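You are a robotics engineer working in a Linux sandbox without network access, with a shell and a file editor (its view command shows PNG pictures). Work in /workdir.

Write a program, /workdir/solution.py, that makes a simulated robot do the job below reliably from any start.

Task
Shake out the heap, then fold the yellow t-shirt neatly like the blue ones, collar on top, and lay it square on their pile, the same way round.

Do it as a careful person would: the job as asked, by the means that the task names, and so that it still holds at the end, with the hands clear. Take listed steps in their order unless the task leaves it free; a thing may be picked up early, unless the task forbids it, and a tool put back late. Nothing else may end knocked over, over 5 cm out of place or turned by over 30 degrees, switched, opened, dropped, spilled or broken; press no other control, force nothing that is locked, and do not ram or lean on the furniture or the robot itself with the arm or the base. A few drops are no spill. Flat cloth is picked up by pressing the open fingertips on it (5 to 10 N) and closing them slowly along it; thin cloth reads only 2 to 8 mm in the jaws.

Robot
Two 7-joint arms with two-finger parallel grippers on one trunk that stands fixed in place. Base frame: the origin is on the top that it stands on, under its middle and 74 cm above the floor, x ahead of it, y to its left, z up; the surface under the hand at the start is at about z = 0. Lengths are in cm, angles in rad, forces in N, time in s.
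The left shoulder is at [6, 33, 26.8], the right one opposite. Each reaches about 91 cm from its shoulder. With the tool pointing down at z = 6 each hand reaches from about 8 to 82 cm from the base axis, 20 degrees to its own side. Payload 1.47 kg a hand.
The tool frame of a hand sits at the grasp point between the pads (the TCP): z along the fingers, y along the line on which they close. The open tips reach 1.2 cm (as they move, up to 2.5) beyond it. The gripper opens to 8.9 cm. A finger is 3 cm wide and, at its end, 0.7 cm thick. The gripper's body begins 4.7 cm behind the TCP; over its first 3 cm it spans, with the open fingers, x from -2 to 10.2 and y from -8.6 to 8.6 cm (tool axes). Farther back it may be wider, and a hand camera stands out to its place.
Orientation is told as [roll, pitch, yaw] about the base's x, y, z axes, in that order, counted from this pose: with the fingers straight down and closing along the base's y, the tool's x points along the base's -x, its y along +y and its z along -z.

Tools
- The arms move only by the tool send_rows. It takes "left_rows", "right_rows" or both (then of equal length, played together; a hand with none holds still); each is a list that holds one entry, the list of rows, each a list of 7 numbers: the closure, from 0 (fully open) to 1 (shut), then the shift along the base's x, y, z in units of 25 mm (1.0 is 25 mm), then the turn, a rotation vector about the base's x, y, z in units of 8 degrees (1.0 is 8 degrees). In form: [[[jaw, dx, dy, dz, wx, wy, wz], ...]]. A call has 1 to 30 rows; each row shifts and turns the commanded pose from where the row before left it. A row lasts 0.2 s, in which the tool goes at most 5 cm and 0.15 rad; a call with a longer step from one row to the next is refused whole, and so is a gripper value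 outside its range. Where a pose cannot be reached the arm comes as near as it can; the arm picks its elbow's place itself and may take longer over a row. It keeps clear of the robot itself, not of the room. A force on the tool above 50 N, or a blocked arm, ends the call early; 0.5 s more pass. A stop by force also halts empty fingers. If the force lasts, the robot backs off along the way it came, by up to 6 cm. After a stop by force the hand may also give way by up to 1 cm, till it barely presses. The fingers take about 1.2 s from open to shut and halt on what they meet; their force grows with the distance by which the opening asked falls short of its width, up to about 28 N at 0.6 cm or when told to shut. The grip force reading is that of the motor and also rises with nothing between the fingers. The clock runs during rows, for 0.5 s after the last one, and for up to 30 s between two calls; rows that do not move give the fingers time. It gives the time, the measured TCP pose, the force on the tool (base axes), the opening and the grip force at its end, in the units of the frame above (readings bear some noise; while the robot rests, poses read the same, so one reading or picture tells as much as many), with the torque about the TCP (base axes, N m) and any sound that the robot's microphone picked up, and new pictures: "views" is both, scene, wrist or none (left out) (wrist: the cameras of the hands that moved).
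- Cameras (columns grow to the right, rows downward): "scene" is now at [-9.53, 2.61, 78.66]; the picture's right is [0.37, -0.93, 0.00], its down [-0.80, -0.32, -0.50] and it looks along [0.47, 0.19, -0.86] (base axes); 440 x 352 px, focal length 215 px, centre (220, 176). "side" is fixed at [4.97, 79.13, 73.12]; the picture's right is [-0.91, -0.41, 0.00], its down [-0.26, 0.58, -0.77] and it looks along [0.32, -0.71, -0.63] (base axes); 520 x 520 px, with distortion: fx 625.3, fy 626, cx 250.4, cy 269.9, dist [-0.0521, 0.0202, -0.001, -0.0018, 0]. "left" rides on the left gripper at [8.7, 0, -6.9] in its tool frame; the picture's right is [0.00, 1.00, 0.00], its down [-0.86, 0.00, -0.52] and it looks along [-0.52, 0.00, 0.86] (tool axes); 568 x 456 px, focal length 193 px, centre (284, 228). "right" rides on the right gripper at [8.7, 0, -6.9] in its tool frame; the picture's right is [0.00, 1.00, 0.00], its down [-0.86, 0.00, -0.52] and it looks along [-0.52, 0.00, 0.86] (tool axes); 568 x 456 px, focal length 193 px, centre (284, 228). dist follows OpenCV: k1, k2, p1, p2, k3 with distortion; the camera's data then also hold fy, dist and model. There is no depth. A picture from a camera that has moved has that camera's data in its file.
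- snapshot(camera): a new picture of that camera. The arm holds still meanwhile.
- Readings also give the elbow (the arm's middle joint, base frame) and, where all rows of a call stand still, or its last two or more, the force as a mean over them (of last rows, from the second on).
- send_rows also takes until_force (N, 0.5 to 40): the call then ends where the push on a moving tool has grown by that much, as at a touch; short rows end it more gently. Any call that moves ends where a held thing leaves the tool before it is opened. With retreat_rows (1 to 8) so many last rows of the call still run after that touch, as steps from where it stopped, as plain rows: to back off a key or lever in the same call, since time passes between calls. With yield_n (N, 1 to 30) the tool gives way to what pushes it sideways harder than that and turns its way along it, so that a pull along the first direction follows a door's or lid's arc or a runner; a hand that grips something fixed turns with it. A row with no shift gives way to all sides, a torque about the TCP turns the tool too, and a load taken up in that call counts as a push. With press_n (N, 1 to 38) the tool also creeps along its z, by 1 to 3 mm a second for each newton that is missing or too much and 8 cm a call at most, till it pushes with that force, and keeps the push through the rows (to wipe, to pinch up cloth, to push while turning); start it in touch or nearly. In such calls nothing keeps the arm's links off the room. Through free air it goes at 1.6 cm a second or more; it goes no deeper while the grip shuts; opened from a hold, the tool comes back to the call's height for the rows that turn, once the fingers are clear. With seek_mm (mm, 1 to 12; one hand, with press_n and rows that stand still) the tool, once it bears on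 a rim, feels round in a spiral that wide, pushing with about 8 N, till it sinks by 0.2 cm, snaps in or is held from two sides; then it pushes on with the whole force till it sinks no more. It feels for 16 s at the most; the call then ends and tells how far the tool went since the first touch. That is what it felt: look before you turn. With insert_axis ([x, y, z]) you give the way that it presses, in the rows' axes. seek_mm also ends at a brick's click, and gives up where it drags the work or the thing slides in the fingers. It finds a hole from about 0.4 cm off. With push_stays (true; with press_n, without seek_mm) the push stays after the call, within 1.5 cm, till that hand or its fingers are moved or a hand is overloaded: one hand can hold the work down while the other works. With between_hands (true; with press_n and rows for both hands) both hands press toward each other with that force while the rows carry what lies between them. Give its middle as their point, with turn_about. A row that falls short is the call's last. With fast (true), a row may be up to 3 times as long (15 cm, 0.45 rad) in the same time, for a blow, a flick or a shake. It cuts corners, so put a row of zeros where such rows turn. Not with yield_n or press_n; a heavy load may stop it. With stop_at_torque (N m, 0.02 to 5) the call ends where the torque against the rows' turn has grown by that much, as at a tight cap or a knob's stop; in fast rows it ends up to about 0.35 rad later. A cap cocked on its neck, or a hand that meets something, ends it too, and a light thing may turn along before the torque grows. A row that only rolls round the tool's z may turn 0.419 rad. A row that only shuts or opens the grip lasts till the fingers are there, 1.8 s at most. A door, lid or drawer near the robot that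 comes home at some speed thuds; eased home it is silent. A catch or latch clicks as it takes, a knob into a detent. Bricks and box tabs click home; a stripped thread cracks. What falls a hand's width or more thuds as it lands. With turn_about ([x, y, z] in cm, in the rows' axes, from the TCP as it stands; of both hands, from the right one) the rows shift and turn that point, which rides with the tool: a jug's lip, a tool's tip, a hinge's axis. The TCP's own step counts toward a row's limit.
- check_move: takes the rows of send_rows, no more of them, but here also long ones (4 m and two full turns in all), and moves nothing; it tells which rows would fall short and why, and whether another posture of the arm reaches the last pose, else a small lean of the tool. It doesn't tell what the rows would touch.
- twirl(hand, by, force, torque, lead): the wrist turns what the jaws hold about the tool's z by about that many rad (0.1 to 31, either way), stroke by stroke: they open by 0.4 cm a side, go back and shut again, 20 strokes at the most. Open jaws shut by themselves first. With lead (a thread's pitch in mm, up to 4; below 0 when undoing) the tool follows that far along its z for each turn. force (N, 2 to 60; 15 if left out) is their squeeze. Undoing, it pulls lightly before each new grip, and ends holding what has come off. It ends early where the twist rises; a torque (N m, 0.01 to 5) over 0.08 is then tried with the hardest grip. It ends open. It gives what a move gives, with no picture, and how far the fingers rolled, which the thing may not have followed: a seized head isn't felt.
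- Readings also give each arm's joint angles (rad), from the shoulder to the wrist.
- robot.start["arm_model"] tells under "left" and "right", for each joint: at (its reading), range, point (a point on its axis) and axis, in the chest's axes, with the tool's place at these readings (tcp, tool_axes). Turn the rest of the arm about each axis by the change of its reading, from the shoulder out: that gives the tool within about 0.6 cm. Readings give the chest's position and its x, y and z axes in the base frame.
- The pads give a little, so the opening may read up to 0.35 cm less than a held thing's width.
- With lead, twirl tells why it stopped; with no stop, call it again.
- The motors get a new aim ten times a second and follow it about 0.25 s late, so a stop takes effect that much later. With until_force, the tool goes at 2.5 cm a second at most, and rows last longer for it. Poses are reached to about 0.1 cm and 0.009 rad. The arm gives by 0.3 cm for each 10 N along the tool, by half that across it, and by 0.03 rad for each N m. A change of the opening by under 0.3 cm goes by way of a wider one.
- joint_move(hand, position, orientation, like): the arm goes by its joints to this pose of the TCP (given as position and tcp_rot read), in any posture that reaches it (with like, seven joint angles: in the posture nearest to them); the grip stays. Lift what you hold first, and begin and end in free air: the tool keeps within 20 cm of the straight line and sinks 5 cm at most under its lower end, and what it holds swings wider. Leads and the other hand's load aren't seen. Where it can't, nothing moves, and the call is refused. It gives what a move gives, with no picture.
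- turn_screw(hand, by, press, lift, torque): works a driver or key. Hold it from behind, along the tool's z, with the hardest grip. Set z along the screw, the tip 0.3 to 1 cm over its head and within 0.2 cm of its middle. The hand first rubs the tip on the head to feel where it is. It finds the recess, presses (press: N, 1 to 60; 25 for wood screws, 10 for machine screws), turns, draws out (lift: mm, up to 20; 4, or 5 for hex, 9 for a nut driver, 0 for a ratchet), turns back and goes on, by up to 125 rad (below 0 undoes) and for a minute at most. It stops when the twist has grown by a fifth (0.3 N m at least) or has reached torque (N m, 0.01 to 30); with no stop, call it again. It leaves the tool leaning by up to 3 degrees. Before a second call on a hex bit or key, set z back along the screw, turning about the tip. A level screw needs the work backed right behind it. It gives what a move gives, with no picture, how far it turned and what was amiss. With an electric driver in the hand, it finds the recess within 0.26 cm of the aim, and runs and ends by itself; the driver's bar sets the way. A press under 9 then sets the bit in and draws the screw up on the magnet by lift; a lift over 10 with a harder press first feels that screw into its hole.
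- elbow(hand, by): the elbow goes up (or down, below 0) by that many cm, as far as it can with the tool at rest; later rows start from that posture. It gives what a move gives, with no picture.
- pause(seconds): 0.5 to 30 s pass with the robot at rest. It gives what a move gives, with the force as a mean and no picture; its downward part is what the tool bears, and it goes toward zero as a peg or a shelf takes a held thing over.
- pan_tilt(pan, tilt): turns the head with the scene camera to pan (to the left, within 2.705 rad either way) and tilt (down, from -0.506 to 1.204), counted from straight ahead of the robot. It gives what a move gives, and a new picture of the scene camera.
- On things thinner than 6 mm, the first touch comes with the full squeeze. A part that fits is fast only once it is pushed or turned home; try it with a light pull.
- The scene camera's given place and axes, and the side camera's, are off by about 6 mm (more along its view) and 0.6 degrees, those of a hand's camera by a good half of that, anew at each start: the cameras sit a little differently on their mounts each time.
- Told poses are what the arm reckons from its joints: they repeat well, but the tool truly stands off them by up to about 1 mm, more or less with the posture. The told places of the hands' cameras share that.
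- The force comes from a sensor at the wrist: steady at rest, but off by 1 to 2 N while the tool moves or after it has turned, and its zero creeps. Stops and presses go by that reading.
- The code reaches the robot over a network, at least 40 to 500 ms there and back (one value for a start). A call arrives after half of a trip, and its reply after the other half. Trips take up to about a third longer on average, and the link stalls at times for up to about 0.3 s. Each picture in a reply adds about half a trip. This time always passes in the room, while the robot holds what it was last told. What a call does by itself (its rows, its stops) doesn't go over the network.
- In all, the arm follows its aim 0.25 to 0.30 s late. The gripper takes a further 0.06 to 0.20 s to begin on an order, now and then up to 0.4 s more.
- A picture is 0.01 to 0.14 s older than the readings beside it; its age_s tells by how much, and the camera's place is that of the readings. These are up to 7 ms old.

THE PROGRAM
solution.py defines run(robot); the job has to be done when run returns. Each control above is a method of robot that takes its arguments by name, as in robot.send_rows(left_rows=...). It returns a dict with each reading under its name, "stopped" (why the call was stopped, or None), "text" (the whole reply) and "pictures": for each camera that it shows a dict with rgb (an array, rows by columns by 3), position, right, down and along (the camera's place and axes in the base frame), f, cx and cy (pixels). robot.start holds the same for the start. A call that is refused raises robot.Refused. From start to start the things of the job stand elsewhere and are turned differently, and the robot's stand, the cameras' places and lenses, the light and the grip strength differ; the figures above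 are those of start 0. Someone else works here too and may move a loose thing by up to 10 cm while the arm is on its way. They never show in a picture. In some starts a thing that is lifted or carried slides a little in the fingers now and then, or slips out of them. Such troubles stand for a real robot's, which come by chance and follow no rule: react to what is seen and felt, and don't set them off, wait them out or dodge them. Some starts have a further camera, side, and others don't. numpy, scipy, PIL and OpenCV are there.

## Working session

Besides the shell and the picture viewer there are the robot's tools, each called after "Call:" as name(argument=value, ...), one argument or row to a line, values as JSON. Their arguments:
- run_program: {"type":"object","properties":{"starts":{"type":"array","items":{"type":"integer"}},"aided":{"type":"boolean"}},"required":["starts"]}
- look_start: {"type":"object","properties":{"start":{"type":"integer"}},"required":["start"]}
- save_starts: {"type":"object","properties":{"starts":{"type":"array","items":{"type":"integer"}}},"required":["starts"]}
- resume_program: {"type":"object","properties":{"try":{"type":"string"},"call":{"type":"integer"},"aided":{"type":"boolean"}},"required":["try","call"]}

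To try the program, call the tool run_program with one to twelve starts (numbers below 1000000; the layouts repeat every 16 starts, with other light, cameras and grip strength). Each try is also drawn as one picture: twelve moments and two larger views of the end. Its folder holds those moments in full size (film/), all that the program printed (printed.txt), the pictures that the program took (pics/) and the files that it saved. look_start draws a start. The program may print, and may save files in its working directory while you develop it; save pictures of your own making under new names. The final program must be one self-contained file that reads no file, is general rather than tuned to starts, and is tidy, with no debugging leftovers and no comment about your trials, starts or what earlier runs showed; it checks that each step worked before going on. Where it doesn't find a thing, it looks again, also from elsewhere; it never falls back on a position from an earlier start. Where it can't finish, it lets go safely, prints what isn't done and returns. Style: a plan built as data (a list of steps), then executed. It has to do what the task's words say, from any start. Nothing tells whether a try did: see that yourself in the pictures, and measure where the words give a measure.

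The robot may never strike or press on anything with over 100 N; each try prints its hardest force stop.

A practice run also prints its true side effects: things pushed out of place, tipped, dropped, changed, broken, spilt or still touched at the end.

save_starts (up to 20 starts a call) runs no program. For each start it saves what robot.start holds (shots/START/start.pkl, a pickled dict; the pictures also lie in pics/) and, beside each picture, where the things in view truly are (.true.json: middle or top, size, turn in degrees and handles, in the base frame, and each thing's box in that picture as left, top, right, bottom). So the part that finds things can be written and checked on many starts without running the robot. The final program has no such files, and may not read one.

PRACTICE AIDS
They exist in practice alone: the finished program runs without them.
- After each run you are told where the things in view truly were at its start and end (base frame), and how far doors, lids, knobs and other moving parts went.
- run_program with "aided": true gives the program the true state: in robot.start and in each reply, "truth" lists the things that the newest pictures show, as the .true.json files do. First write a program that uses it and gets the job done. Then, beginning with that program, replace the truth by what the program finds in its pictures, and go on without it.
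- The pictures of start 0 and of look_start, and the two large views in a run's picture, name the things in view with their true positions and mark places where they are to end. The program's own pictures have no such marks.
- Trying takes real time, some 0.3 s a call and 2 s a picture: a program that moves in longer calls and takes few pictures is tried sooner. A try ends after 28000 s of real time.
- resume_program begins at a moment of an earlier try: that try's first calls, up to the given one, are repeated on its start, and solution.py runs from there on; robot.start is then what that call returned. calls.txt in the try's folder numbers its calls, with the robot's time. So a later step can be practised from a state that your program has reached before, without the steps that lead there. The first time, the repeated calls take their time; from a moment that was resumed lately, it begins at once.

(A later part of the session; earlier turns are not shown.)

```bash
cd /workdir && cat src/pics.py src/table.py
```

```text
# ---------------------------------------------------------------- pictures

CELL = 0.25
X_TOP, Y_LEFT, MAP_SHAPE = 85.0, 130.0, (420, 760)
BOARD_TOP, PILE_TOP, FOLDED_HEIGHT = 0.9, 4.8, 2.0


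def cells_to_xy(cells):
    """(column, row) of the table map to base x, y."""
    cells = np.asarray(cells, float)
    return np.stack([X_TOP - CELL * cells[..., 1], Y_LEFT - CELL * cells[..., 0]], -1)


MAP_XY = cells_to_xy(np.stack(np.meshgrid(np.arange(MAP_SHAPE[1]), np.arange(MAP_SHAPE[0])), -1))
MAP_X, MAP_Y = MAP_XY[..., 0], MAP_XY[..., 1]


def read(layer, xy):
    """The values of a map at base points."""
    xy = np.asarray(xy, float)
    rows = np.clip(np.rint((X_TOP - xy[..., 0]) / CELL), 0, MAP_SHAPE[0] - 1).astype(int)
    columns = np.clip(np.rint((Y_LEFT - xy[..., 1]) / CELL), 0, MAP_SHAPE[1] - 1).astype(int)
    return layer[rows, columns]


def distance_to(mask):
    return cv2.distanceTransform((~mask).astype(np.uint8), cv2.DIST_L2, 5) * CELL


def within(xy, radius):
    return np.hypot(MAP_X - xy[0], MAP_Y - xy[1]) < radius


def morph(mask, operation, radius):
    size = 2 * int(round(radius / CELL)) + 1
    disc = cv2.getStructuringElement(cv2.MORPH_ELLIPSE, (size, size))
    return cv2.morphologyEx(mask.astype(np.uint8), operation, disc) > 0


def patches(mask, least_area):
    """The connected patches of a mask that are at least so large, the largest first."""
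    count, labels, stats, _ = cv2.connectedComponentsWithStats(mask.astype(np.uint8))
    areas = stats[:, cv2.CC_STAT_AREA] * CELL ** 2
    return [labels == i for i in sorted(range(1, count), key=lambda i: -areas[i]) if areas[i] >= least_area]


def largest(mask, least_area):
    """The largest patch of a mask with its holes filled, as a Shape, or None."""
    found = patches(morph(morph(mask, cv2.MORPH_CLOSE, 0.5), cv2.MORPH_OPEN, 0.25), least_area)
    return Shape(ndimage.binary_fill_holes(found[0])) if found else None


class Box:
    """A rectangle on the table, whose length runs along its axis."""

    def __init__(self, centre, angle, length, width):
        self.centre, self.angle, self.length, self.width = np.asarray(centre, float), angle, length, width
        self.axis = direction(angle)

    @classmethod
    def around(cls, points, about):
        """The smallest rectangle round some points, with its axis nearest to a heading."""
        centre, _, degrees = cv2.minAreaRect(np.asarray(points, np.float32))
        angle = about + wrap(4 * (math.radians(degrees) - about)) / 4
        along, aside = cls(centre, angle, 0, 0).local(points)
        return cls(centre, angle, np.ptp(along), np.ptp(aside))

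    def place(self, along, aside=0.0):
        return self.centre + np.multiply.outer(along, self.axis) + np.multiply.outer(aside, across(self.axis))

    def local(self, xy):
        away = np.asarray(xy) - self.centre
        return away @ self.axis, away @ across(self.axis)

    def mask(self, margin=0.0):
        along, aside = self.local(MAP_XY)
        return (abs(along) < self.length / 2 + margin) & (abs(aside) < self.width / 2 + margin)

    def seen_from(self, frame):
        """This box in the coordinates of another."""
        return Box(frame.local(self.centre), self.angle - frame.angle, self.length, self.width)

    def carried_by(self, frame):
        """The reverse of seen_from."""
        return Box(frame.place(*self.centre), self.angle + frame.angle, self.length, self.width)


class Shape:
    """A patch on the table map."""

    def __init__(self, mask):
        self.mask = mask
        self.points = MAP_XY[mask]
        self.area = len(self.points) * CELL ** 2
        self.centre = self.points.mean(0)
        contours, _ = cv2.findContours(mask.astype(np.uint8), cv2.RETR_EXTERNAL, cv2.CHAIN_APPROX_NONE)
        self.outline = cells_to_xy(max(contours, key=len)[:, 0])

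    def extreme(self, way):
        return self.outline[np.argmax(self.outline @ way)]

    def outward(self, tip, radius=5.0):
        near = self.points[np.linalg.norm(self.points - tip, axis=1) < radius]
        return unit(tip - near.mean(0))

    def edge(self, frame, along=None, aside=None, side=1, band=1.2):
        """In a frame: how far out the outline lies to one side at a station, or toward one end at a distance aside."""
        u, w = frame.local(self.outline)
        fixed, where, free = (u, along, w) if aside is None else (w, aside, u)
        near = abs(fixed - where) < max(band, abs(fixed - where).min() + CELL)
        return float((side * free[near]).max())

    def loose_end(self):
        """The point of the outline that sticks out farthest from the bulk."""
        bulk = morph(self.mask, cv2.MORPH_OPEN, 4.5)
        away = distance_to(bulk if bulk.any() else within(self.centre, 1.0))
        return self.outline[np.argmax(read(away, self.outline))]


class View:
    """A picture laid onto a level plane as a map of the table, with its colours measured against the wood's."""

    def __init__(self, picture, z=0.5, on_hand=True):
        self.picture, self.on_hand = picture, on_hand
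        away = np.dstack([MAP_XY, np.full(MAP_SHAPE, z)]) - np.asarray(picture["position"])
        depth = np.maximum(away @ np.asarray(picture["along"]), 1e-3)
        right, down = away @ np.asarray(picture["right"]) / depth, away @ np.asarray(picture["down"]) / depth
        u = (picture["cx"] + picture["f"] * right - 0.5).astype(np.float32)
        v = (picture["cy"] + picture["f"] * down - 0.5).astype(np.float32)
        rgb = np.asarray(picture["rgb"], np.float32)
        self.seen = (u >= 0) & (u <= rgb.shape[1] - 1) & (v >= 0) & (v <= rgb.shape[0] - 1)
        if on_hand:
            self.seen &= (down < 0.14) | ((abs(right) < 0.34) & (down < 0.6))
        self.rgb = cv2.remap(rgb, u, v, cv2.INTER_LINEAR, borderMode=cv2.BORDER_REPLICATE)
        r, g, b = np.moveaxis(np.log(cv2.GaussianBlur(self.rgb, (0, 0), 0.8) + 8), 2, 0)
        self.table = self.seen & (MAP_X > 5) & (MAP_X < 65)
        self.yellow, self.blue, self.red, self.light = (
            layer - (np.median(layer[self.table]) if self.table.any() else 0.0)
            for layer in ((g - b) - 0.7 * (r - g), b - r, r - g, g))

    def at_height(self, z):
        return View(self.picture, z, self.on_hand)

    def shirt(self):
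        return largest(self.seen & (self.yellow > 0.2), 40.0)

    def shows_print(self, shirt):
        """Whether the white print on the shirt's front is in sight."""
        inside = morph(morph(shirt.mask, cv2.MORPH_CLOSE, 4.0), cv2.MORPH_ERODE, 0.5)
        white = inside & (self.blue > 0.15) & (self.light > np.median(self.light[shirt.mask]))
        return white.sum() * CELL ** 2 > 4.0

    def blue_level(self):
        """How blue the bluest broad patch is."""
        return float(cv2.blur(np.where(self.seen, self.blue, 0.0), (33, 33)).max())

    def blue_shirts(self):
        """The blue cloth, told from the greyer board under it."""
        level = self.blue_level()
        if level < 0.5:
            return None
        return largest(morph(self.seen & (self.blue > 0.84 * level), cv2.MORPH_OPEN, 0.5), 250.0)

    def shows_whole(self, shape):
        return read(distance_to(~self.seen), shape.outline).min() > 1.0

    def far_edge(self):
        """Where the table ends ahead, or None if that is not in view."""
        step = cv2.Sobel(self.light - self.blue, cv2.CV_32F, 0, 1, ksize=5)
        usable = morph(self.seen, cv2.MORPH_ERODE, 0.75) & (MAP_X > 50)
        scores = [np.median(row[ok]) if ok.sum() > 120 else 0.0 for row, ok in zip(step, usable)]
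        return float(MAP_X[np.argmax(scores), 0]) if max(scores) > 8.0 else None

    def clutter(self):
        """Whatever is neither bare wood nor the yellow shirt."""
        def odd(layer):
            around = cv2.medianBlur(np.clip(128 + 100 * layer, 0, 255).astype(np.uint8), 21)
            return layer - (around - 128.0) / 100
        things = (odd(self.blue) > 0.1) | (odd(self.red) > 0.08) | (self.blue > 0.32)
        shirt = self.shirt()
        if shirt:
            things &= distance_to(shirt.mask) > 2.5
        return np.any([np.zeros(MAP_SHAPE, bool), *patches(things & self.seen & (MAP_X > 17), 2.0)], axis=0)


def find_pile(view, about):
    """The board and the top blue shirt as Boxes whose axes point to the collar end; None if they are not in view."""
    top = view.at_height(PILE_TOP)
    shirts = top.blue_shirts()
    if shirts is None or not top.shows_whole(shirts):
        return None
    box = Box.around(shirts.outline, about)
    creases = morph(shirts.mask, cv2.MORPH_ERODE, 1.5) * np.clip(cv2.GaussianBlur(top.light, (0, 0), 4) - top.light - 0.02, 0, None)
    angle = max(box.angle + np.arange(4) * math.pi / 2,
                key=lambda a: creases[Box(box.centre + 6.0 * direction(a), a, 7.0, 12.0).mask()].sum())
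    return find_board(view, shirts, PILE_TOP, angle), Box.around(shirts.outline, angle)


def find_board(view, load, load_height, about):
    """The Box of the board under a load: what shows of it beside the load, and the load's own footprint."""
    low = view.at_height(BOARD_TOP)
    eye = np.asarray(view.picture["position"])
    shrink = (eye[2] - load_height) / (eye[2] - BOARD_TOP)
    hidden = read(load.mask, eye[:2] + (MAP_XY - eye[:2]) * shrink)
    bare = low.seen & (low.blue > 0.28) & ~morph(hidden, cv2.MORPH_DILATE, 0.25) & (distance_to(load.mask) < 5.0)
    bare &= ~within(SHOULDER["left"], COLUMN_RADIUS)
    return Box.around(largest(bare | load.mask, 0.0).outline, about)


# ---------------------------------------------------------------- room on the table

FOOT_RADIUS, MAST_RADIUS, EASY_REACH = 6.5, 5.5, 81.0
GRIP_SPREAD, END_BITE = 8.0, 3.0
FINGER_HALF, GYRATION = 1.5, 9.7


def places(centres, angles, offsets):
    """For each frame (centre, angle), where some (along, aside) offsets lie: frames x offsets x 2."""
    turned = np.exp(1j * np.asarray(angles))[..., None] * (np.asarray(offsets, float) @ [1, 1j])
    return np.asarray(centres)[..., None, :] + np.stack([turned.real, turned.imag], -1)


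def rim(length, width, count=5):
    """Points all round a rectangle, in its own coordinates."""
    run = np.linspace(-0.5, 0.5, count)
    return [(length * a, width * b) for edge in (-0.5, 0.5) for s in run for a, b in ((edge, s), (s, edge))]


def grid(*ranges):
    return [values.ravel() for values in np.meshgrid(*ranges)]


def from_shoulder(hand, xy):
    return np.linalg.norm(xy - SHOULDER[hand], axis=-1)


def crowding(margins):
    """A cost that grows steeply as any margin, in cm, nears zero."""
    return np.exp(-np.clip(margins, -20.0, None) / 1.2).sum(0)


def grip_margins(grips):
    """How much room the left and the right hand have for a pair of grips near the arms' columns."""
    left, right = grips[..., 0, :], grips[..., 1, :]
    return [from_shoulder("left", left) - 16.5, from_shoulder("right", right) - 16.5,
            from_shoulder("left", right) - 13.5, from_shoulder("right", left) - 13.5]


class Table:
    """The free room on the table, and where the work fits into it."""

    def __init__(self, wall, clutter, board, folded):
        self.wall, self.clutter, self.home, self.folded = wall, clutter, board, folded
        self.fixed = clutter | within((0, 0), MAST_RADIUS)
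        for hand in HANDS:
            self.fixed |= within(SHOULDER[hand], FOOT_RADIUS)
        self.room = distance_to(self.fixed)
        self.length, self.body, self.span = 2.0 * folded.length, 1.65 * folded.width, 1.9 * folded.width
        beside = clutter & (MAP_X < wall - 3) & (MAP_Y < board.centre[1] - self.span)
        self.right_rim = float(MAP_Y[beside].max(initial=-24.0))
        self.lane = min(self.right_rim + 30.0, (self.right_rim + MAP_Y[board.mask()].min()) / 2)
        self.site = self.choose_site()

    def choose_site(self):
        """Where the shirt is spread, as a Box from collar to hem: in reach, and so that the pile can come up to it."""
        x, y, angles = grid(self.wall - np.arange(3, 14, 0.5), np.arange(-15, 45, 1.0), np.radians(np.arange(-24, 7, 2)))
        hems, length = np.stack([x, y], -1), self.length

        def at_(*offsets):
            return places(hems, angles, offsets)

        sleeves = [(along - length, side * self.span / 2) for along in (7, 12, 17, 22) for side in (1, -1)]
        sides = [(-along, side * self.body / 2) for along in np.arange(0, length - 20, 4) for side in (1, -1)]
        top = [(0.3 * abs(aside) - length - 1.5, aside) for aside in np.linspace(-15, 15, 7)]
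        room = distance_to(self.fixed | self.home.mask())
        fold = at_((-length / 2, 0))[:, 0]
        lane = np.sum((fold - SHOULDER["left"]) * direction(angles).T, -1) - FOOT_RADIUS - self.home.length
        margins = [read(room, at_(*sleeves, *sides, *top)).min(1) - 2.5, lane - 2.0,
                   self.wall - 2.5 - at_((0, self.body / 2), (0, -self.body / 2))[..., 0].max(1),
                   EASY_REACH - from_shoulder("right", at_((-END_BITE, -GRIP_SPREAD))[:, 0]),
                   *grip_margins(at_((END_BITE - length, GRIP_SPREAD), (END_BITE - length, -GRIP_SPREAD))),
                   *self.station_margins(at_((-length / 2 - self.home.length / 2 - 1.5, 0))[:, 0], angles)]
        best = np.argmin(crowding(margins) + 0.3 * angles ** 2 + 0.001 * abs(y - 5))
        return Box(hems[best] - length / 2 * direction(angles[best]), angles[best], length, self.body)

    def station_margins(self, centres, angles):
        """The margins of the board at a station: its own, the pushing fingers' and those of the hands that load it."""
        board, near = self.home, END_BITE - self.folded.length / 2
        fingers = [(along, -board.width / 2 - 2 * FINGER_HALF - 1.0) for along in (-5, 0, 5)]
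        return [read(self.room, places(centres, angles, rim(board.length, board.width))).min(-1) - 1.0,
                read(self.room, places(centres, angles, fingers)).min(-1),
                *grip_margins(places(centres, angles, [(near, GRIP_SPREAD), (near, -GRIP_SPREAD)]))]

    def choose_station(self, packet):
        """Where the board waits for the folded shirt: at its folded edge, on the robot's side."""
        gaps, asides, turns = grid(np.arange(1.0, 5, 0.5), np.arange(-7, 7.1, 0.5), np.arange(-0.2, 0.21, 0.04))
        gaps = gaps + abs(turns) * self.home.width / 2
        centres, angles = packet.place(-(packet.length + self.home.length) / 2 - gaps, asides), packet.angle + turns
        costs = crowding(self.station_margins(centres, angles)) + 0.02 * (gaps - 2) ** 2 + 0.02 * asides ** 2 + 20 * turns ** 2
        best = np.argmin(costs)
        return Box(centres[best], angles[best], self.home.length, self.home.width)


class Pushes:
    """Plans how two fingertips push the board. A push is a steady glide (ahead + i * leftward, in the board's axes)
    with a steady turn; places are complex numbers here."""

    def __init__(self, table, in_the_way):
        self.board = table.home
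        x, y = table.home.centre
        beyond = (MAP_X > table.wall) | (MAP_X < min(x - self.board.length, -3.0)) | (MAP_Y > y + self.board.length + 4)
        self.room = distance_to(table.fixed | in_the_way | beyond)

    @staticmethod
    def bend(turn):
        return np.exp(0.5j * turn) * np.sinc(turn / (2 * math.pi))

    def moved(self, place, angle, glide, turn, share=1.0):
        return place + np.exp(1j * angle) * glide * share * self.bend(turn * share), angle + turn * share

    def contact(self, glide, turn):
        """For pushes: the way pushed, in the board's axes; where the fingers' middle must be; whether it will hold."""
        way = np.exp(0.5j * math.pi * np.rint(np.angle(glide) / (math.pi / 2)))
        half = np.where(abs(way.real) > 0.5, self.board.length, self.board.width) / 2
        ahead, aside = np.maximum((glide / way).real, 1e-6), (glide / way).imag
        offset = -(half * aside + GYRATION ** 2 * turn) / ahead
        return way, way * (1j * offset - half - FINGER_HALF), (abs(offset) < 5.0) & (abs(aside) < 0.3 * ahead)

    def costs(self, place, angle, glide, turn):
        """The cost of each push; nothing for a push that does not move."""
        way, hand, holds = self.contact(glide, turn)
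        centres, angles = self.moved(*(v[:, None] for v in (place, angle, glide, turn)), np.linspace(0, 1, 17))

        def points(offsets):
            spots = centres[..., None] + np.exp(1j * angles)[..., None] * offsets[:, None, :]
            return np.stack([spots.real, spots.imag], -1)

        edge = np.array(rim(self.board.length, self.board.width, 7)) @ [1, 1j]
        fingers = hand[:, None] + way[:, None] * (np.array([-1j, 1j]) * JAW_SPAN / 2 - FINGER_HALF - 1.0)
        reach = from_shoulder("left", points(hand[:, None])[:, :, 0])
        margins = [read(self.room, points(edge[None]))[:, 1:].min((1, 2)), read(self.room, points(fingers)).min((1, 2)),
                   reach.min(1) - 17.5, EASY_REACH - 6 - reach.max(1)]
        costs = 1.0 + 0.01 * abs(glide) + 2.0 * turn ** 2 + 0.03 * abs((hand / way).imag) + 5 * crowding(1.5 * np.array(margins))
        return np.where(abs(glide) < 1e-6, 0.0, np.where(holds, costs, np.inf))

    def first(self, board, goal):
        """The first (glide, turn) of the best way to a goal in three pushes at most, or None."""
        quarters, lengths, bends = grid(np.arange(4), [3, 6, 10, 14, 19, 25, 33], [-0.04, -0.02, -0.01, 0, 0.01, 0.02, 0.04])
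        glides, turns = np.append(1j ** quarters * lengths, 0), np.append(lengths * bends, 0)
        start, end = ((np.full(len(turns), box.centre @ [1, 1j]), np.full(len(turns), box.angle)) for box in (board, goal))
        after, before = self.moved(*start, glides, turns), self.moved(*end, glides, turns, -1.0)
        opening, closing = self.costs(*start, glides, turns), self.costs(*before, glides, turns)
        i, j = grid(np.flatnonzero(opening < 30), np.flatnonzero(closing < 30))
        turn = wrap(before[1][j] - after[1][i])
        glide = (before[0][j] - after[0][i]) * np.exp(-1j * after[1][i]) / self.bend(turn)
        usable = np.flatnonzero(self.contact(glide, turn)[2] & (abs(glide) > 1.0))
        i, j, glide, turn = i[usable], j[usable], glide[usable], turn[usable]
        totals = opening[i] + self.costs(after[0][i], after[1][i], glide, turn) + closing[j]
        if totals.min(initial=np.inf) > 30:
            return None
        best = np.argmin(totals)
        trace("push plan", totals[best].round(2), np.round([glides[i[best]], glide[best], glides[j[best]]], 1), np.round([turns[i[best]], turn[best], turns[j[best]]], 2))
        return (glides[i[best]], turns[i[best]]) if opening[i[best]] else (glide[best], turn[best])
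```

```bash
cd /workdir && cat src/job.py
```

```text
# ---------------------------------------------------------------- looking, pinching, spreading

Grip = namedtuple("Grip", "spot inward yaw")
PRESS = 9.0
SEARCH = [(36, 15), (36, 50), (36, -15), (22, 80), (55, 15), (18, 5), (55, 60)]


class Job:
    """The robot and what it knows so far."""

    def __init__(self, robot):
        self.robot, self.arms = robot, Arms(robot)
        self.table = self.view = self.shirt = None
        self.holder, self.handovers, self.end_to_take = "right", 1, None
        self.bar = self.frame = self.packet = None
        self.board = self.top_shirt = self.load = None

    def picture(self, hand):
        reply = self.robot.snapshot(camera=hand)
        trace_truth(reply)
        return View(reply["pictures"][hand])

    def parked(self, hand, beside):
        """A place where a hand is out of the other's way and sight."""
        y = max(beside[1] + 38.0, 50.0) if hand == "left" else min(beside[1] - 42.0, -18.0)
        return Pose([32.0, y, 38.0], SIDE[hand] * 0.7, 0.0)

    def look(self, centre, hand="left", height=42.0, nod=0.2, back=8.0, alone=False):
        """A view from above; the other hand goes aside unless it is to be left alone."""
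        spot = between(hand, [min(centre[0] - back, self.arms.wall - 14.0), centre[1]], 24.0, 54.0)
        goals = {hand: Pose(at(spot, height), wound(hand, spot, 0.0), 0.0, nod)}
        if not alone:
            goals[OTHER[hand]] = self.parked(OTHER[hand], spot)
        self.arms.travel(goals)
        return self.picture(hand)

    def see_shirt(self, centre, z=0.5):
        """Looks where the shirt should be, and elsewhere if it is not all in view there."""
        for centre in [centre, *SEARCH]:
            for height in (42.0, 47.0):
                self.view = self.look(centre, height=height).at_height(z)
                self.shirt = self.view.shirt()
                if self.shirt is None:
                    break
                if self.view.shows_whole(self.shirt):
                    return self.shirt
                centre = self.shirt.centre
        raise Setback("the yellow shirt is not to be seen")

    def grip(self, hand, spot, inward, closing, later=(), **wishes):
        return Grip(spot, inward, self.arms.best_yaw(hand, spot, closing, later, **wishes))

    def still_there(self, hand, spot):
        """Whether the hovering hand sees the shirt's outline near a spot where it was seen before."""
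        view = self.picture(hand)
        near = view.seen & self.view.seen & within(spot, 5.5)
        before, now = self.shirt.mask, view.yellow > 0.2
        gone = (near & (distance_to(~before) > 1.5) & (view.yellow < 0.1) & (view.blue < 0.15)).sum() * CELL ** 2
        come = (near & now & (distance_to(before) > 2.0)).sum() * CELL ** 2
        trace("hover", hand, gone, come)
        return gone < 5.0 and come < 10.0

    def pinch(self, grips, floor=0.0):
        """Presses the half open fingertips on the cloth and shuts them along it. The finger that is farther in stays
        on its spot, so that the other one scoops the edge and the rest of the shirt is not drawn along."""
        arms = self.arms

        def opened(grip, z):
            closing = across(direction(grip.yaw))
            start = grip.spot - (1 - PINCH_JAW) * JAW_SPAN / 2 * (closing @ grip.inward) * closing
            return Pose(at(start, floor + z), grip.yaw, PINCH_JAW)

        def shut(grip, z):
            return Pose(at(grip.spot - 0.2 * grip.inward, z), grip.yaw, 1.0)

        arms.travel({h: opened(g, 13.0) for h, g in grips.items()}, height=floor + 13.0)
        hand = next(iter(grips))
        if not self.still_there(hand, grips[hand].spot):
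            raise Setback("the shirt is no longer where it was seen", AGAIN)
        for _ in range(3):
            arms.follow([{h: opened(g, 4.0) for h, g in grips.items()}])
            unloaded = {h: arms.push_back(h) for h in grips}
            poses = {h: arms.skimming(h, opened(g, -0.4)) for h, g in grips.items()}
            for rows in (3, 1, 1, 1):
                arms.follow([{**poses, "rows": rows}], touching=True)
                lacking = {h: PRESS - (arms.push_back(h) - unloaded[h]) for h in grips}
                poses = {h: pose.but(p=pose.p - [0.0, 0.0, 0.06 * lacking[h]]) for h, pose in poses.items()}
                if max(lacking.values()) < 4.0:
                    break
            level = {h: arms.skimming(h, shut(g, poses[h].p[2] - arms.skimming(h, opened(g, -floor)).p[2]))
                     for h, g in grips.items()}
            arms.follow([poses, {**{h: p.but(p=p.p + [0.0, 0.0, 0.25]) for h, p in level.items()}, "rows": 7},
                         {**{h: p.but(p=p.p + [0.0, 0.0, 0.35]) for h, p in level.items()}, "rows": 3}], touching=True)
            grips = {h: g._replace(spot=g.spot + g.inward) for h, g in grips.items() if not arms.holds(h)}
            if not grips:
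                return
            trace("missed", list(grips))
            arms.follow([arms.shifted(grips, [0.0, 0.0, 4.0])], touching=True)
        raise Setback("the fingers did not catch the cloth", AGAIN)

    def carry(self, path, **options):
        """Follows a path with cloth in the hands that it moves, and makes sure that they still have it."""
        went_through = self.arms.follow(path, touching=True, **options)
        if not all(self.arms.holds(h) for h in HANDS if h in path[0]):
            raise Setback("the cloth slipped out of the fingers")
        return went_through

    def let_go(self, hands, jaw=0.55):
        self.arms.follow([self.arms.shifted(hands, jaw=jaw)], touching=True)
        self.arms.follow([self.arms.shifted(hands, [0.0, 0.0, 9.0])])

    def shake(self, hands, by):
        here, there = self.arms.shifted(hands), self.arms.shifted(hands, np.array(by))
        self.carry([there, there, here, here] * 2, step=14.5, fast=True)

    def take_pair(self, spots, inwards, end, angle):
        """Pinches two spots, the jaws across the line between them, for a spread that ends at a place and heading."""
        line = spots["left"] - spots["right"]
        turn, half = wrap(angle - heading(line)), np.linalg.norm(line) / 2 * direction(angle)
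        stops = [end, [self.table.wall - 48.0, end[1]]]
        self.pinch({h: self.grip(h, spots[h], inwards[h], heading(line) + math.pi / 2,
                                 [(at(stop + SIDE[h] * half, 5.0), turn) for stop in stops]) for h in HANDS})

    def spread(self, start, end, drop, slack):
        """Lifts the shirt in both hands, draws it taut, shakes it and lays it down: the end that hangs lowest, by
        `drop`, touches the table below `start`, and the hands go on to `end`."""
        way = unit(end - start)
        bar = Bar(self.arms)
        angle = heading(across(way) * np.sign(way[0]))
        aloft = np.array([self.table.wall - 33.0, (start[1] + end[1]) / 2])
        path = bar.to(at((bar.middle[:2] + aloft) / 2, 28.0), width=min(bar.width - 1.0, slack))
        self.carry(path + bar.to(at(aloft, drop + 7.0), angle))
        self.carry(bar.to(width=self.table.length + 12.0), step=0.4, until_force=1.5)
        bar = Bar(self.arms)
        trace("taut", bar.width)
        self.carry(bar.to(width=bar.width - 0.6))
        self.shake(HANDS, [9.0, 0.0, 0.0])
        left_over = max(drop + 1.0 - np.linalg.norm(end - start), 0.0)
        self.carry(bar.to(at(start, drop + 4.0)) + bar.to(at(start + 6.0 * way, drop - 3.0))
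                   + bar.to(at(end - 3.0 * way, 4.0 + left_over)) + bar.to(at(end, 1.5 + left_over / 3)), step=4.0)
        self.let_go(HANDS)
        self.bar = bar


# ---------------------------------------------------------------- the steps: finding things


def survey(job):
    """Finds the heap, the wall, the pile and whatever else lies on the table."""
    pictures = job.robot.start["pictures"]
    found = [View(pictures[name], 3.0, name in HANDS).shirt() for name in ("scene", *HANDS) if name in pictures]
    found = [shape for shape in found if shape]
    job.see_shirt(max(found, key=lambda shape: shape.area).centre if found else SEARCH[0])
    views, y = [job.view], job.shirt.centre[1]
    for x, aside in ((44.0, 0.0), (50.0, 20.0), (55.0, 35.0)):
        views.append(job.look([x, max(y, 5.0) + aside], height=44.0, back=0.0))
        wall = views[-1].far_edge()
        if wall:
            break
    else:
        raise Setback("the far edge of the table is not to be seen")
    job.arms.wall = wall
    glimpses = [shape.centre for shape in (view.at_height(PILE_TOP).blue_shirts() for view in views) if shape]
    see_pile(job, glimpses[0] if glimpses else np.array([20.0, y + 55.0]), 0.0)
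    clutter = np.any([view.clutter() for view in views], axis=0)
    clutter &= ~np.any([patch for patch in patches(clutter, 0.0) if (patch & job.board.mask()).any()] + [job.board.mask()], axis=0)
    folded = Box(job.top_shirt.centre, job.top_shirt.angle, job.top_shirt.length + 1.0, job.top_shirt.width + 1.0)
    job.table = Table(wall, clutter, job.board, folded)
    trace("table", wall, job.table.right_rim, job.table.lane, fmt(job.table.site), fmt(folded))
    keep("survey", views[0], [], None, [corners(job.table.site), corners(job.board)], extra=job.table.fixed)


def see_pile(job, centre, about):
    """Looks at the pile from above, and for it elsewhere if it is not where it should be."""
    for centre in [centre, *SEARCH[::-1]]:
        for _ in range(3):
            view = job.look(centre, height=44.0, nod=0.12, back=0.0)
            shirts = view.at_height(PILE_TOP).blue_shirts()
            if shirts is None:
                break
            found = find_pile(view, about)
            if found and np.linalg.norm(shirts.centre - centre) < 7.0:
                job.board, job.top_shirt = found
                trace("pile", fmt(job.board), fmt(job.top_shirt))
                keep("pile", view.at_height(PILE_TOP), [], shirts, [corners(b) for b in found])
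                return
            centre = shirts.centre
    raise Setback("the pile is not to be seen")


# ---------------------------------------------------------------- the steps: from heap to flat


def pick_up(job):
    """One hand takes the loose end of the heap, or the end that was chosen for it."""
    hand, shirt = job.holder, job.see_shirt(job.shirt.centre, 1.0)
    tip = shirt.loose_end() if job.end_to_take is None else shirt.extreme(job.end_to_take)
    out = shirt.outward(tip)
    keep("heap", job.view, [tip, tip - 2 * out], shirt)
    job.arms.travel({OTHER[hand]: job.parked(OTHER[hand], max(tip, hanging_place(job)[0], key=lambda xy: -SIDE[hand] * xy[1]))})
    job.pinch({hand: job.grip(hand, tip - 2.0 * out, -out, heading(out) + math.pi / 2, strictness=0.5)})
    job.end_to_take = None


def hanging_place(job):
    """Where one hand holds the shirt up, and the way along which it then trails it."""
    y = min(job.table.right_rim + 26.0, 32.0 if job.holder == "right" else 36.0)
    return np.array([job.table.wall - 36.0, y]), direction(-0.55 if job.holder == "right" else 0.9)


def shake_out(job):
    """The shirt is held up till it hangs free, and shaken."""
    hand, arms = job.holder, job.arms
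    spot, way = hanging_place(job)
    now = arms.pose[hand]
    yaws = [wound(hand, spot, heading(way) + turn) for turn in (0.0, math.pi)]
    yaw = min(yaws, key=lambda yaw: abs(yaw - now.yaw) + 10 * (abs(yaw - bearing(hand, spot)) > ROLL_RANGE))
    job.carry([arms.shifted([hand], [0.0, 0.0, max(12.0 - now.p[2], 2.0)]),
               {hand: Pose(at(spot, job.table.length + 10.0), yaw, 1.0)}])
    job.shake([hand], [0.0, 0.0, -8.0])


def take_lowest(job):
    """The hanging shirt is trailed on the table, and the other hand takes the corner that hung lowest."""
    holder, taker, arms = job.holder, OTHER[job.holder], job.arms
    spot, way = hanging_place(job)
    length = job.table.length
    job.carry([{holder: arms.pose[holder].but(p=at(spot + along * way, z))}
               for along, z in ((-2.0, length + 6.0), (4.0, length - 1.0), (27.0, length - 25.0))], step=4.0)
    for aside in (8.0, 2.0):
        job.view = job.look(spot + [0.0, SIDE[taker] * aside], taker, height=38.0, alone=True).at_height(1.0)
        job.shirt = job.view.shirt()
        if job.shirt:
            break
    else:
        raise Setback("the trailing shirt is not to be seen")
    tip = job.shirt.extreme(-way)
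    out = unit(job.shirt.outward(tip) - way)
    keep("line", job.view, [tip, tip - 2 * out], job.shirt)
    turn = wrap(math.pi / 2 - heading(-SIDE[taker] * way))
    later = [(at([job.table.wall - 44.0, job.table.lane + SIDE[taker] * length / 2], 5.0), turn)]
    job.pinch({taker: job.grip(taker, tip - 2.0 * job.shirt.outward(tip), -out, heading(out) + math.pi / 2, later, strictness=0.5)})
    job.handovers -= 1
    if job.handovers > 0:
        job.carry([{holder: arms.pose[holder].but(p=at(arms.pose[holder].p, 10.0))}])
        job.let_go([holder])
        arms.travel({holder: job.parked(holder, spot)})
        job.holder = taker
        return shake_out
    job.carry([arms.shifted([taker], [0.0, 0.0, 20.0])])


def lay_corner_to_corner(job):
    """Held by two opposite corners, the shirt lies down as a triangle with a sleeve at its top."""
    end = np.array([job.table.wall - 44.0, job.table.lane])
    job.spread(end + 33.0 * direction(-0.12), end, 0.66 * job.table.length, 0.92 * job.table.length)
    shirt = job.see_shirt(end + [14.0, 0.0])
    trace("diag", shirt.area)
    keep("diag", job.view, [], shirt)
    if hem_corners(job):
        return lay_by_hem
    if shirt.area < 0.3 * job.table.length * job.table.body:
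        raise Setback("the shirt did not open out")


def shoulders(job):
    """Two points on the triangle's collar edge, each a hand's width from its sleeve's end: the robot's left first."""
    shirt = job.shirt
    frame = Box(job.bar.middle[:2], job.bar.angle - math.pi / 2, 0.0, 0.0)
    height, aside = frame.local(shirt.outline)
    hem_side = np.sign(aside[height > height.max() - 4.0].mean() - (aside.max() + aside.min()) / 2) or 1.0
    ends = [int(np.argmax(height + 0.3 * hem_side * aside)), int(np.argmax(-hem_side * aside - 0.5 * height))]
    edge = np.roll(shirt.outline, -ends[0], axis=0)
    count = (ends[1] - ends[0]) % len(edge)
    edge = max(edge[:count + 1], edge[:count - 1:-1], key=lambda part: frame.local(part)[0].mean() if len(part) else -99)
    points = [edge[np.argmax(np.linalg.norm(edge - edge[0], axis=1) > 11.0)],
              edge[::-1][np.argmax(np.linalg.norm(edge[::-1] - edge[-1], axis=1) > 9.0)]]
    return points if hem_side > 0 else points[::-1]


def lay_by_shoulders(job):
    """Held by the shoulders, the shirt lies down with its hem open on the far side."""
    shirt, table = job.see_shirt(job.shirt.centre), job.table
    edges = dict(zip(HANDS, shoulders(job)))
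    inwards = {h: -shirt.outward(edges[h], 4.0) for h in HANDS}
    spots = {h: edges[h] + 2.5 * inwards[h] for h in HANDS}
    keep("shoulders", job.view, list(spots.values()), shirt)
    y = min(table.lane, table.right_rim + 25.0)
    end = np.array([25.0, y])
    job.take_pair(spots, inwards, end, math.pi / 2)
    job.spread(np.array([table.wall - 14.0, y]), end, table.length - 5.0, table.body)
    job.see_shirt([table.wall - 32.0, y])
    keep("open", job.view, list((hem_corners(job) or {}).values()), job.shirt)
    if not hem_corners(job):
        raise Setback("the hem did not come to lie open")


def hem_corners(job):
    """The two far corners, if they are far enough from each other and from the near end to be those of the hem."""
    shirt, table = job.shirt, job.table
    tips = {h: shirt.extreme(direction(SIDE[h] * 0.7)) for h in HANDS}
    width = np.linalg.norm(tips["left"] - tips["right"])
    depth = min(tip[0] for tip in tips.values()) - shirt.outline[:, 0].min()
    trace("hem", round(width, 1), round(depth, 1), round(shirt.area))
    wide = 0.68 * table.body < width < 1.15 * table.body
    return tips if wide and depth > 0.5 * table.length and shirt.area > 0.55 * table.length * table.body else None


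def turn_over_if_face_up(job):
    """With its front up, the shirt is started anew by the other hand, from the sleeve on the right."""
    if job.view.shows_print(job.shirt):
        job.holder, job.handovers, job.end_to_take = "left", 1, unit([-0.6, -1.0])
        raise Setback("the shirt lies with its front up", pick_up)


def lay_by_hem(job):
    """Held by the hem and laid away from the robot, the shirt lies flat on its front."""
    site = job.table.site
    shirt = job.see_shirt(job.shirt.centre)
    turn_over_if_face_up(job)
    tips = hem_corners(job)
    if tips is None:
        raise Setback("the hem does not lie open")
    inwards = {h: -shirt.outward(tips[h]) for h in HANDS}
    end = site.place(site.length / 2 - 2.0)
    job.take_pair({h: tips[h] + 3.2 * inwards[h] for h in HANDS}, inwards, end, site.angle + math.pi / 2)
    job.spread(site.place(1.5 - site.length / 2), end, site.length - 4.5, job.table.body)
    shirt = job.see_shirt(site.centre)
    turn_over_if_face_up(job)
    job.frame = frame_of(shirt, site.angle, {side: None for side in (1, -1)})
    along, aside = job.frame.local(shirt.points)
    symmetry = read(shirt.mask, job.frame.place(along, -aside)).mean()
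    fill = shirt.area / (job.table.length * job.table.body)
    trace("flat", fmt(job.frame), round(symmetry, 3), round(fill, 3), "site", fmt(site))
    keep("flat", job.view, [], shirt, [corners(job.frame)])
    if symmetry < 0.94 or fill < 0.84:
        raise Setback("the shirt does not lie flat", lay_by_hem)


def frame_of(shirt, about, halves):
    """The Box from the tips of the collar to the hem. `halves` gives, for each side whose edge is to be trusted,
    how far that edge lies from the middle line; None if both sides are alike."""
    frame = Box.around(shirt.outline, about)
    frame = Box(frame.centre, about, frame.length, frame.width)
    for _ in range(4):
        along, aside = frame.local(shirt.outline)
        tips = [np.argmin(along + 100.0 * (abs(side * aside - 6.0) > 4.5)) for side in (1, -1)]
        collar = along[tips].mean()
        hem = np.mean([shirt.edge(frame, aside=offset) for offset in (-6.0, -3.0, 0.0, 3.0, 6.0)])
        stations = collar + np.linspace(0.55, 0.92, 10) * (hem - collar)
        edges = {side: np.array([shirt.edge(frame, along=u, side=side, band=0.5) for u in stations]) for side in (1, -1)}
        middles = np.mean([side * (edges[side] - (half or 0.0)) for side, half in halves.items()], axis=0)
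        slope, offset = np.polyfit([*stations, *[collar] * 6], [*middles, *[aside[tips].mean()] * 6], 1)
        middle = (collar + hem) / 2
        frame = Box(frame.place(middle, offset + slope * middle), frame.angle + slope, hem - collar,
                    float(np.median(edges[1] + edges[-1])))
    return frame
```

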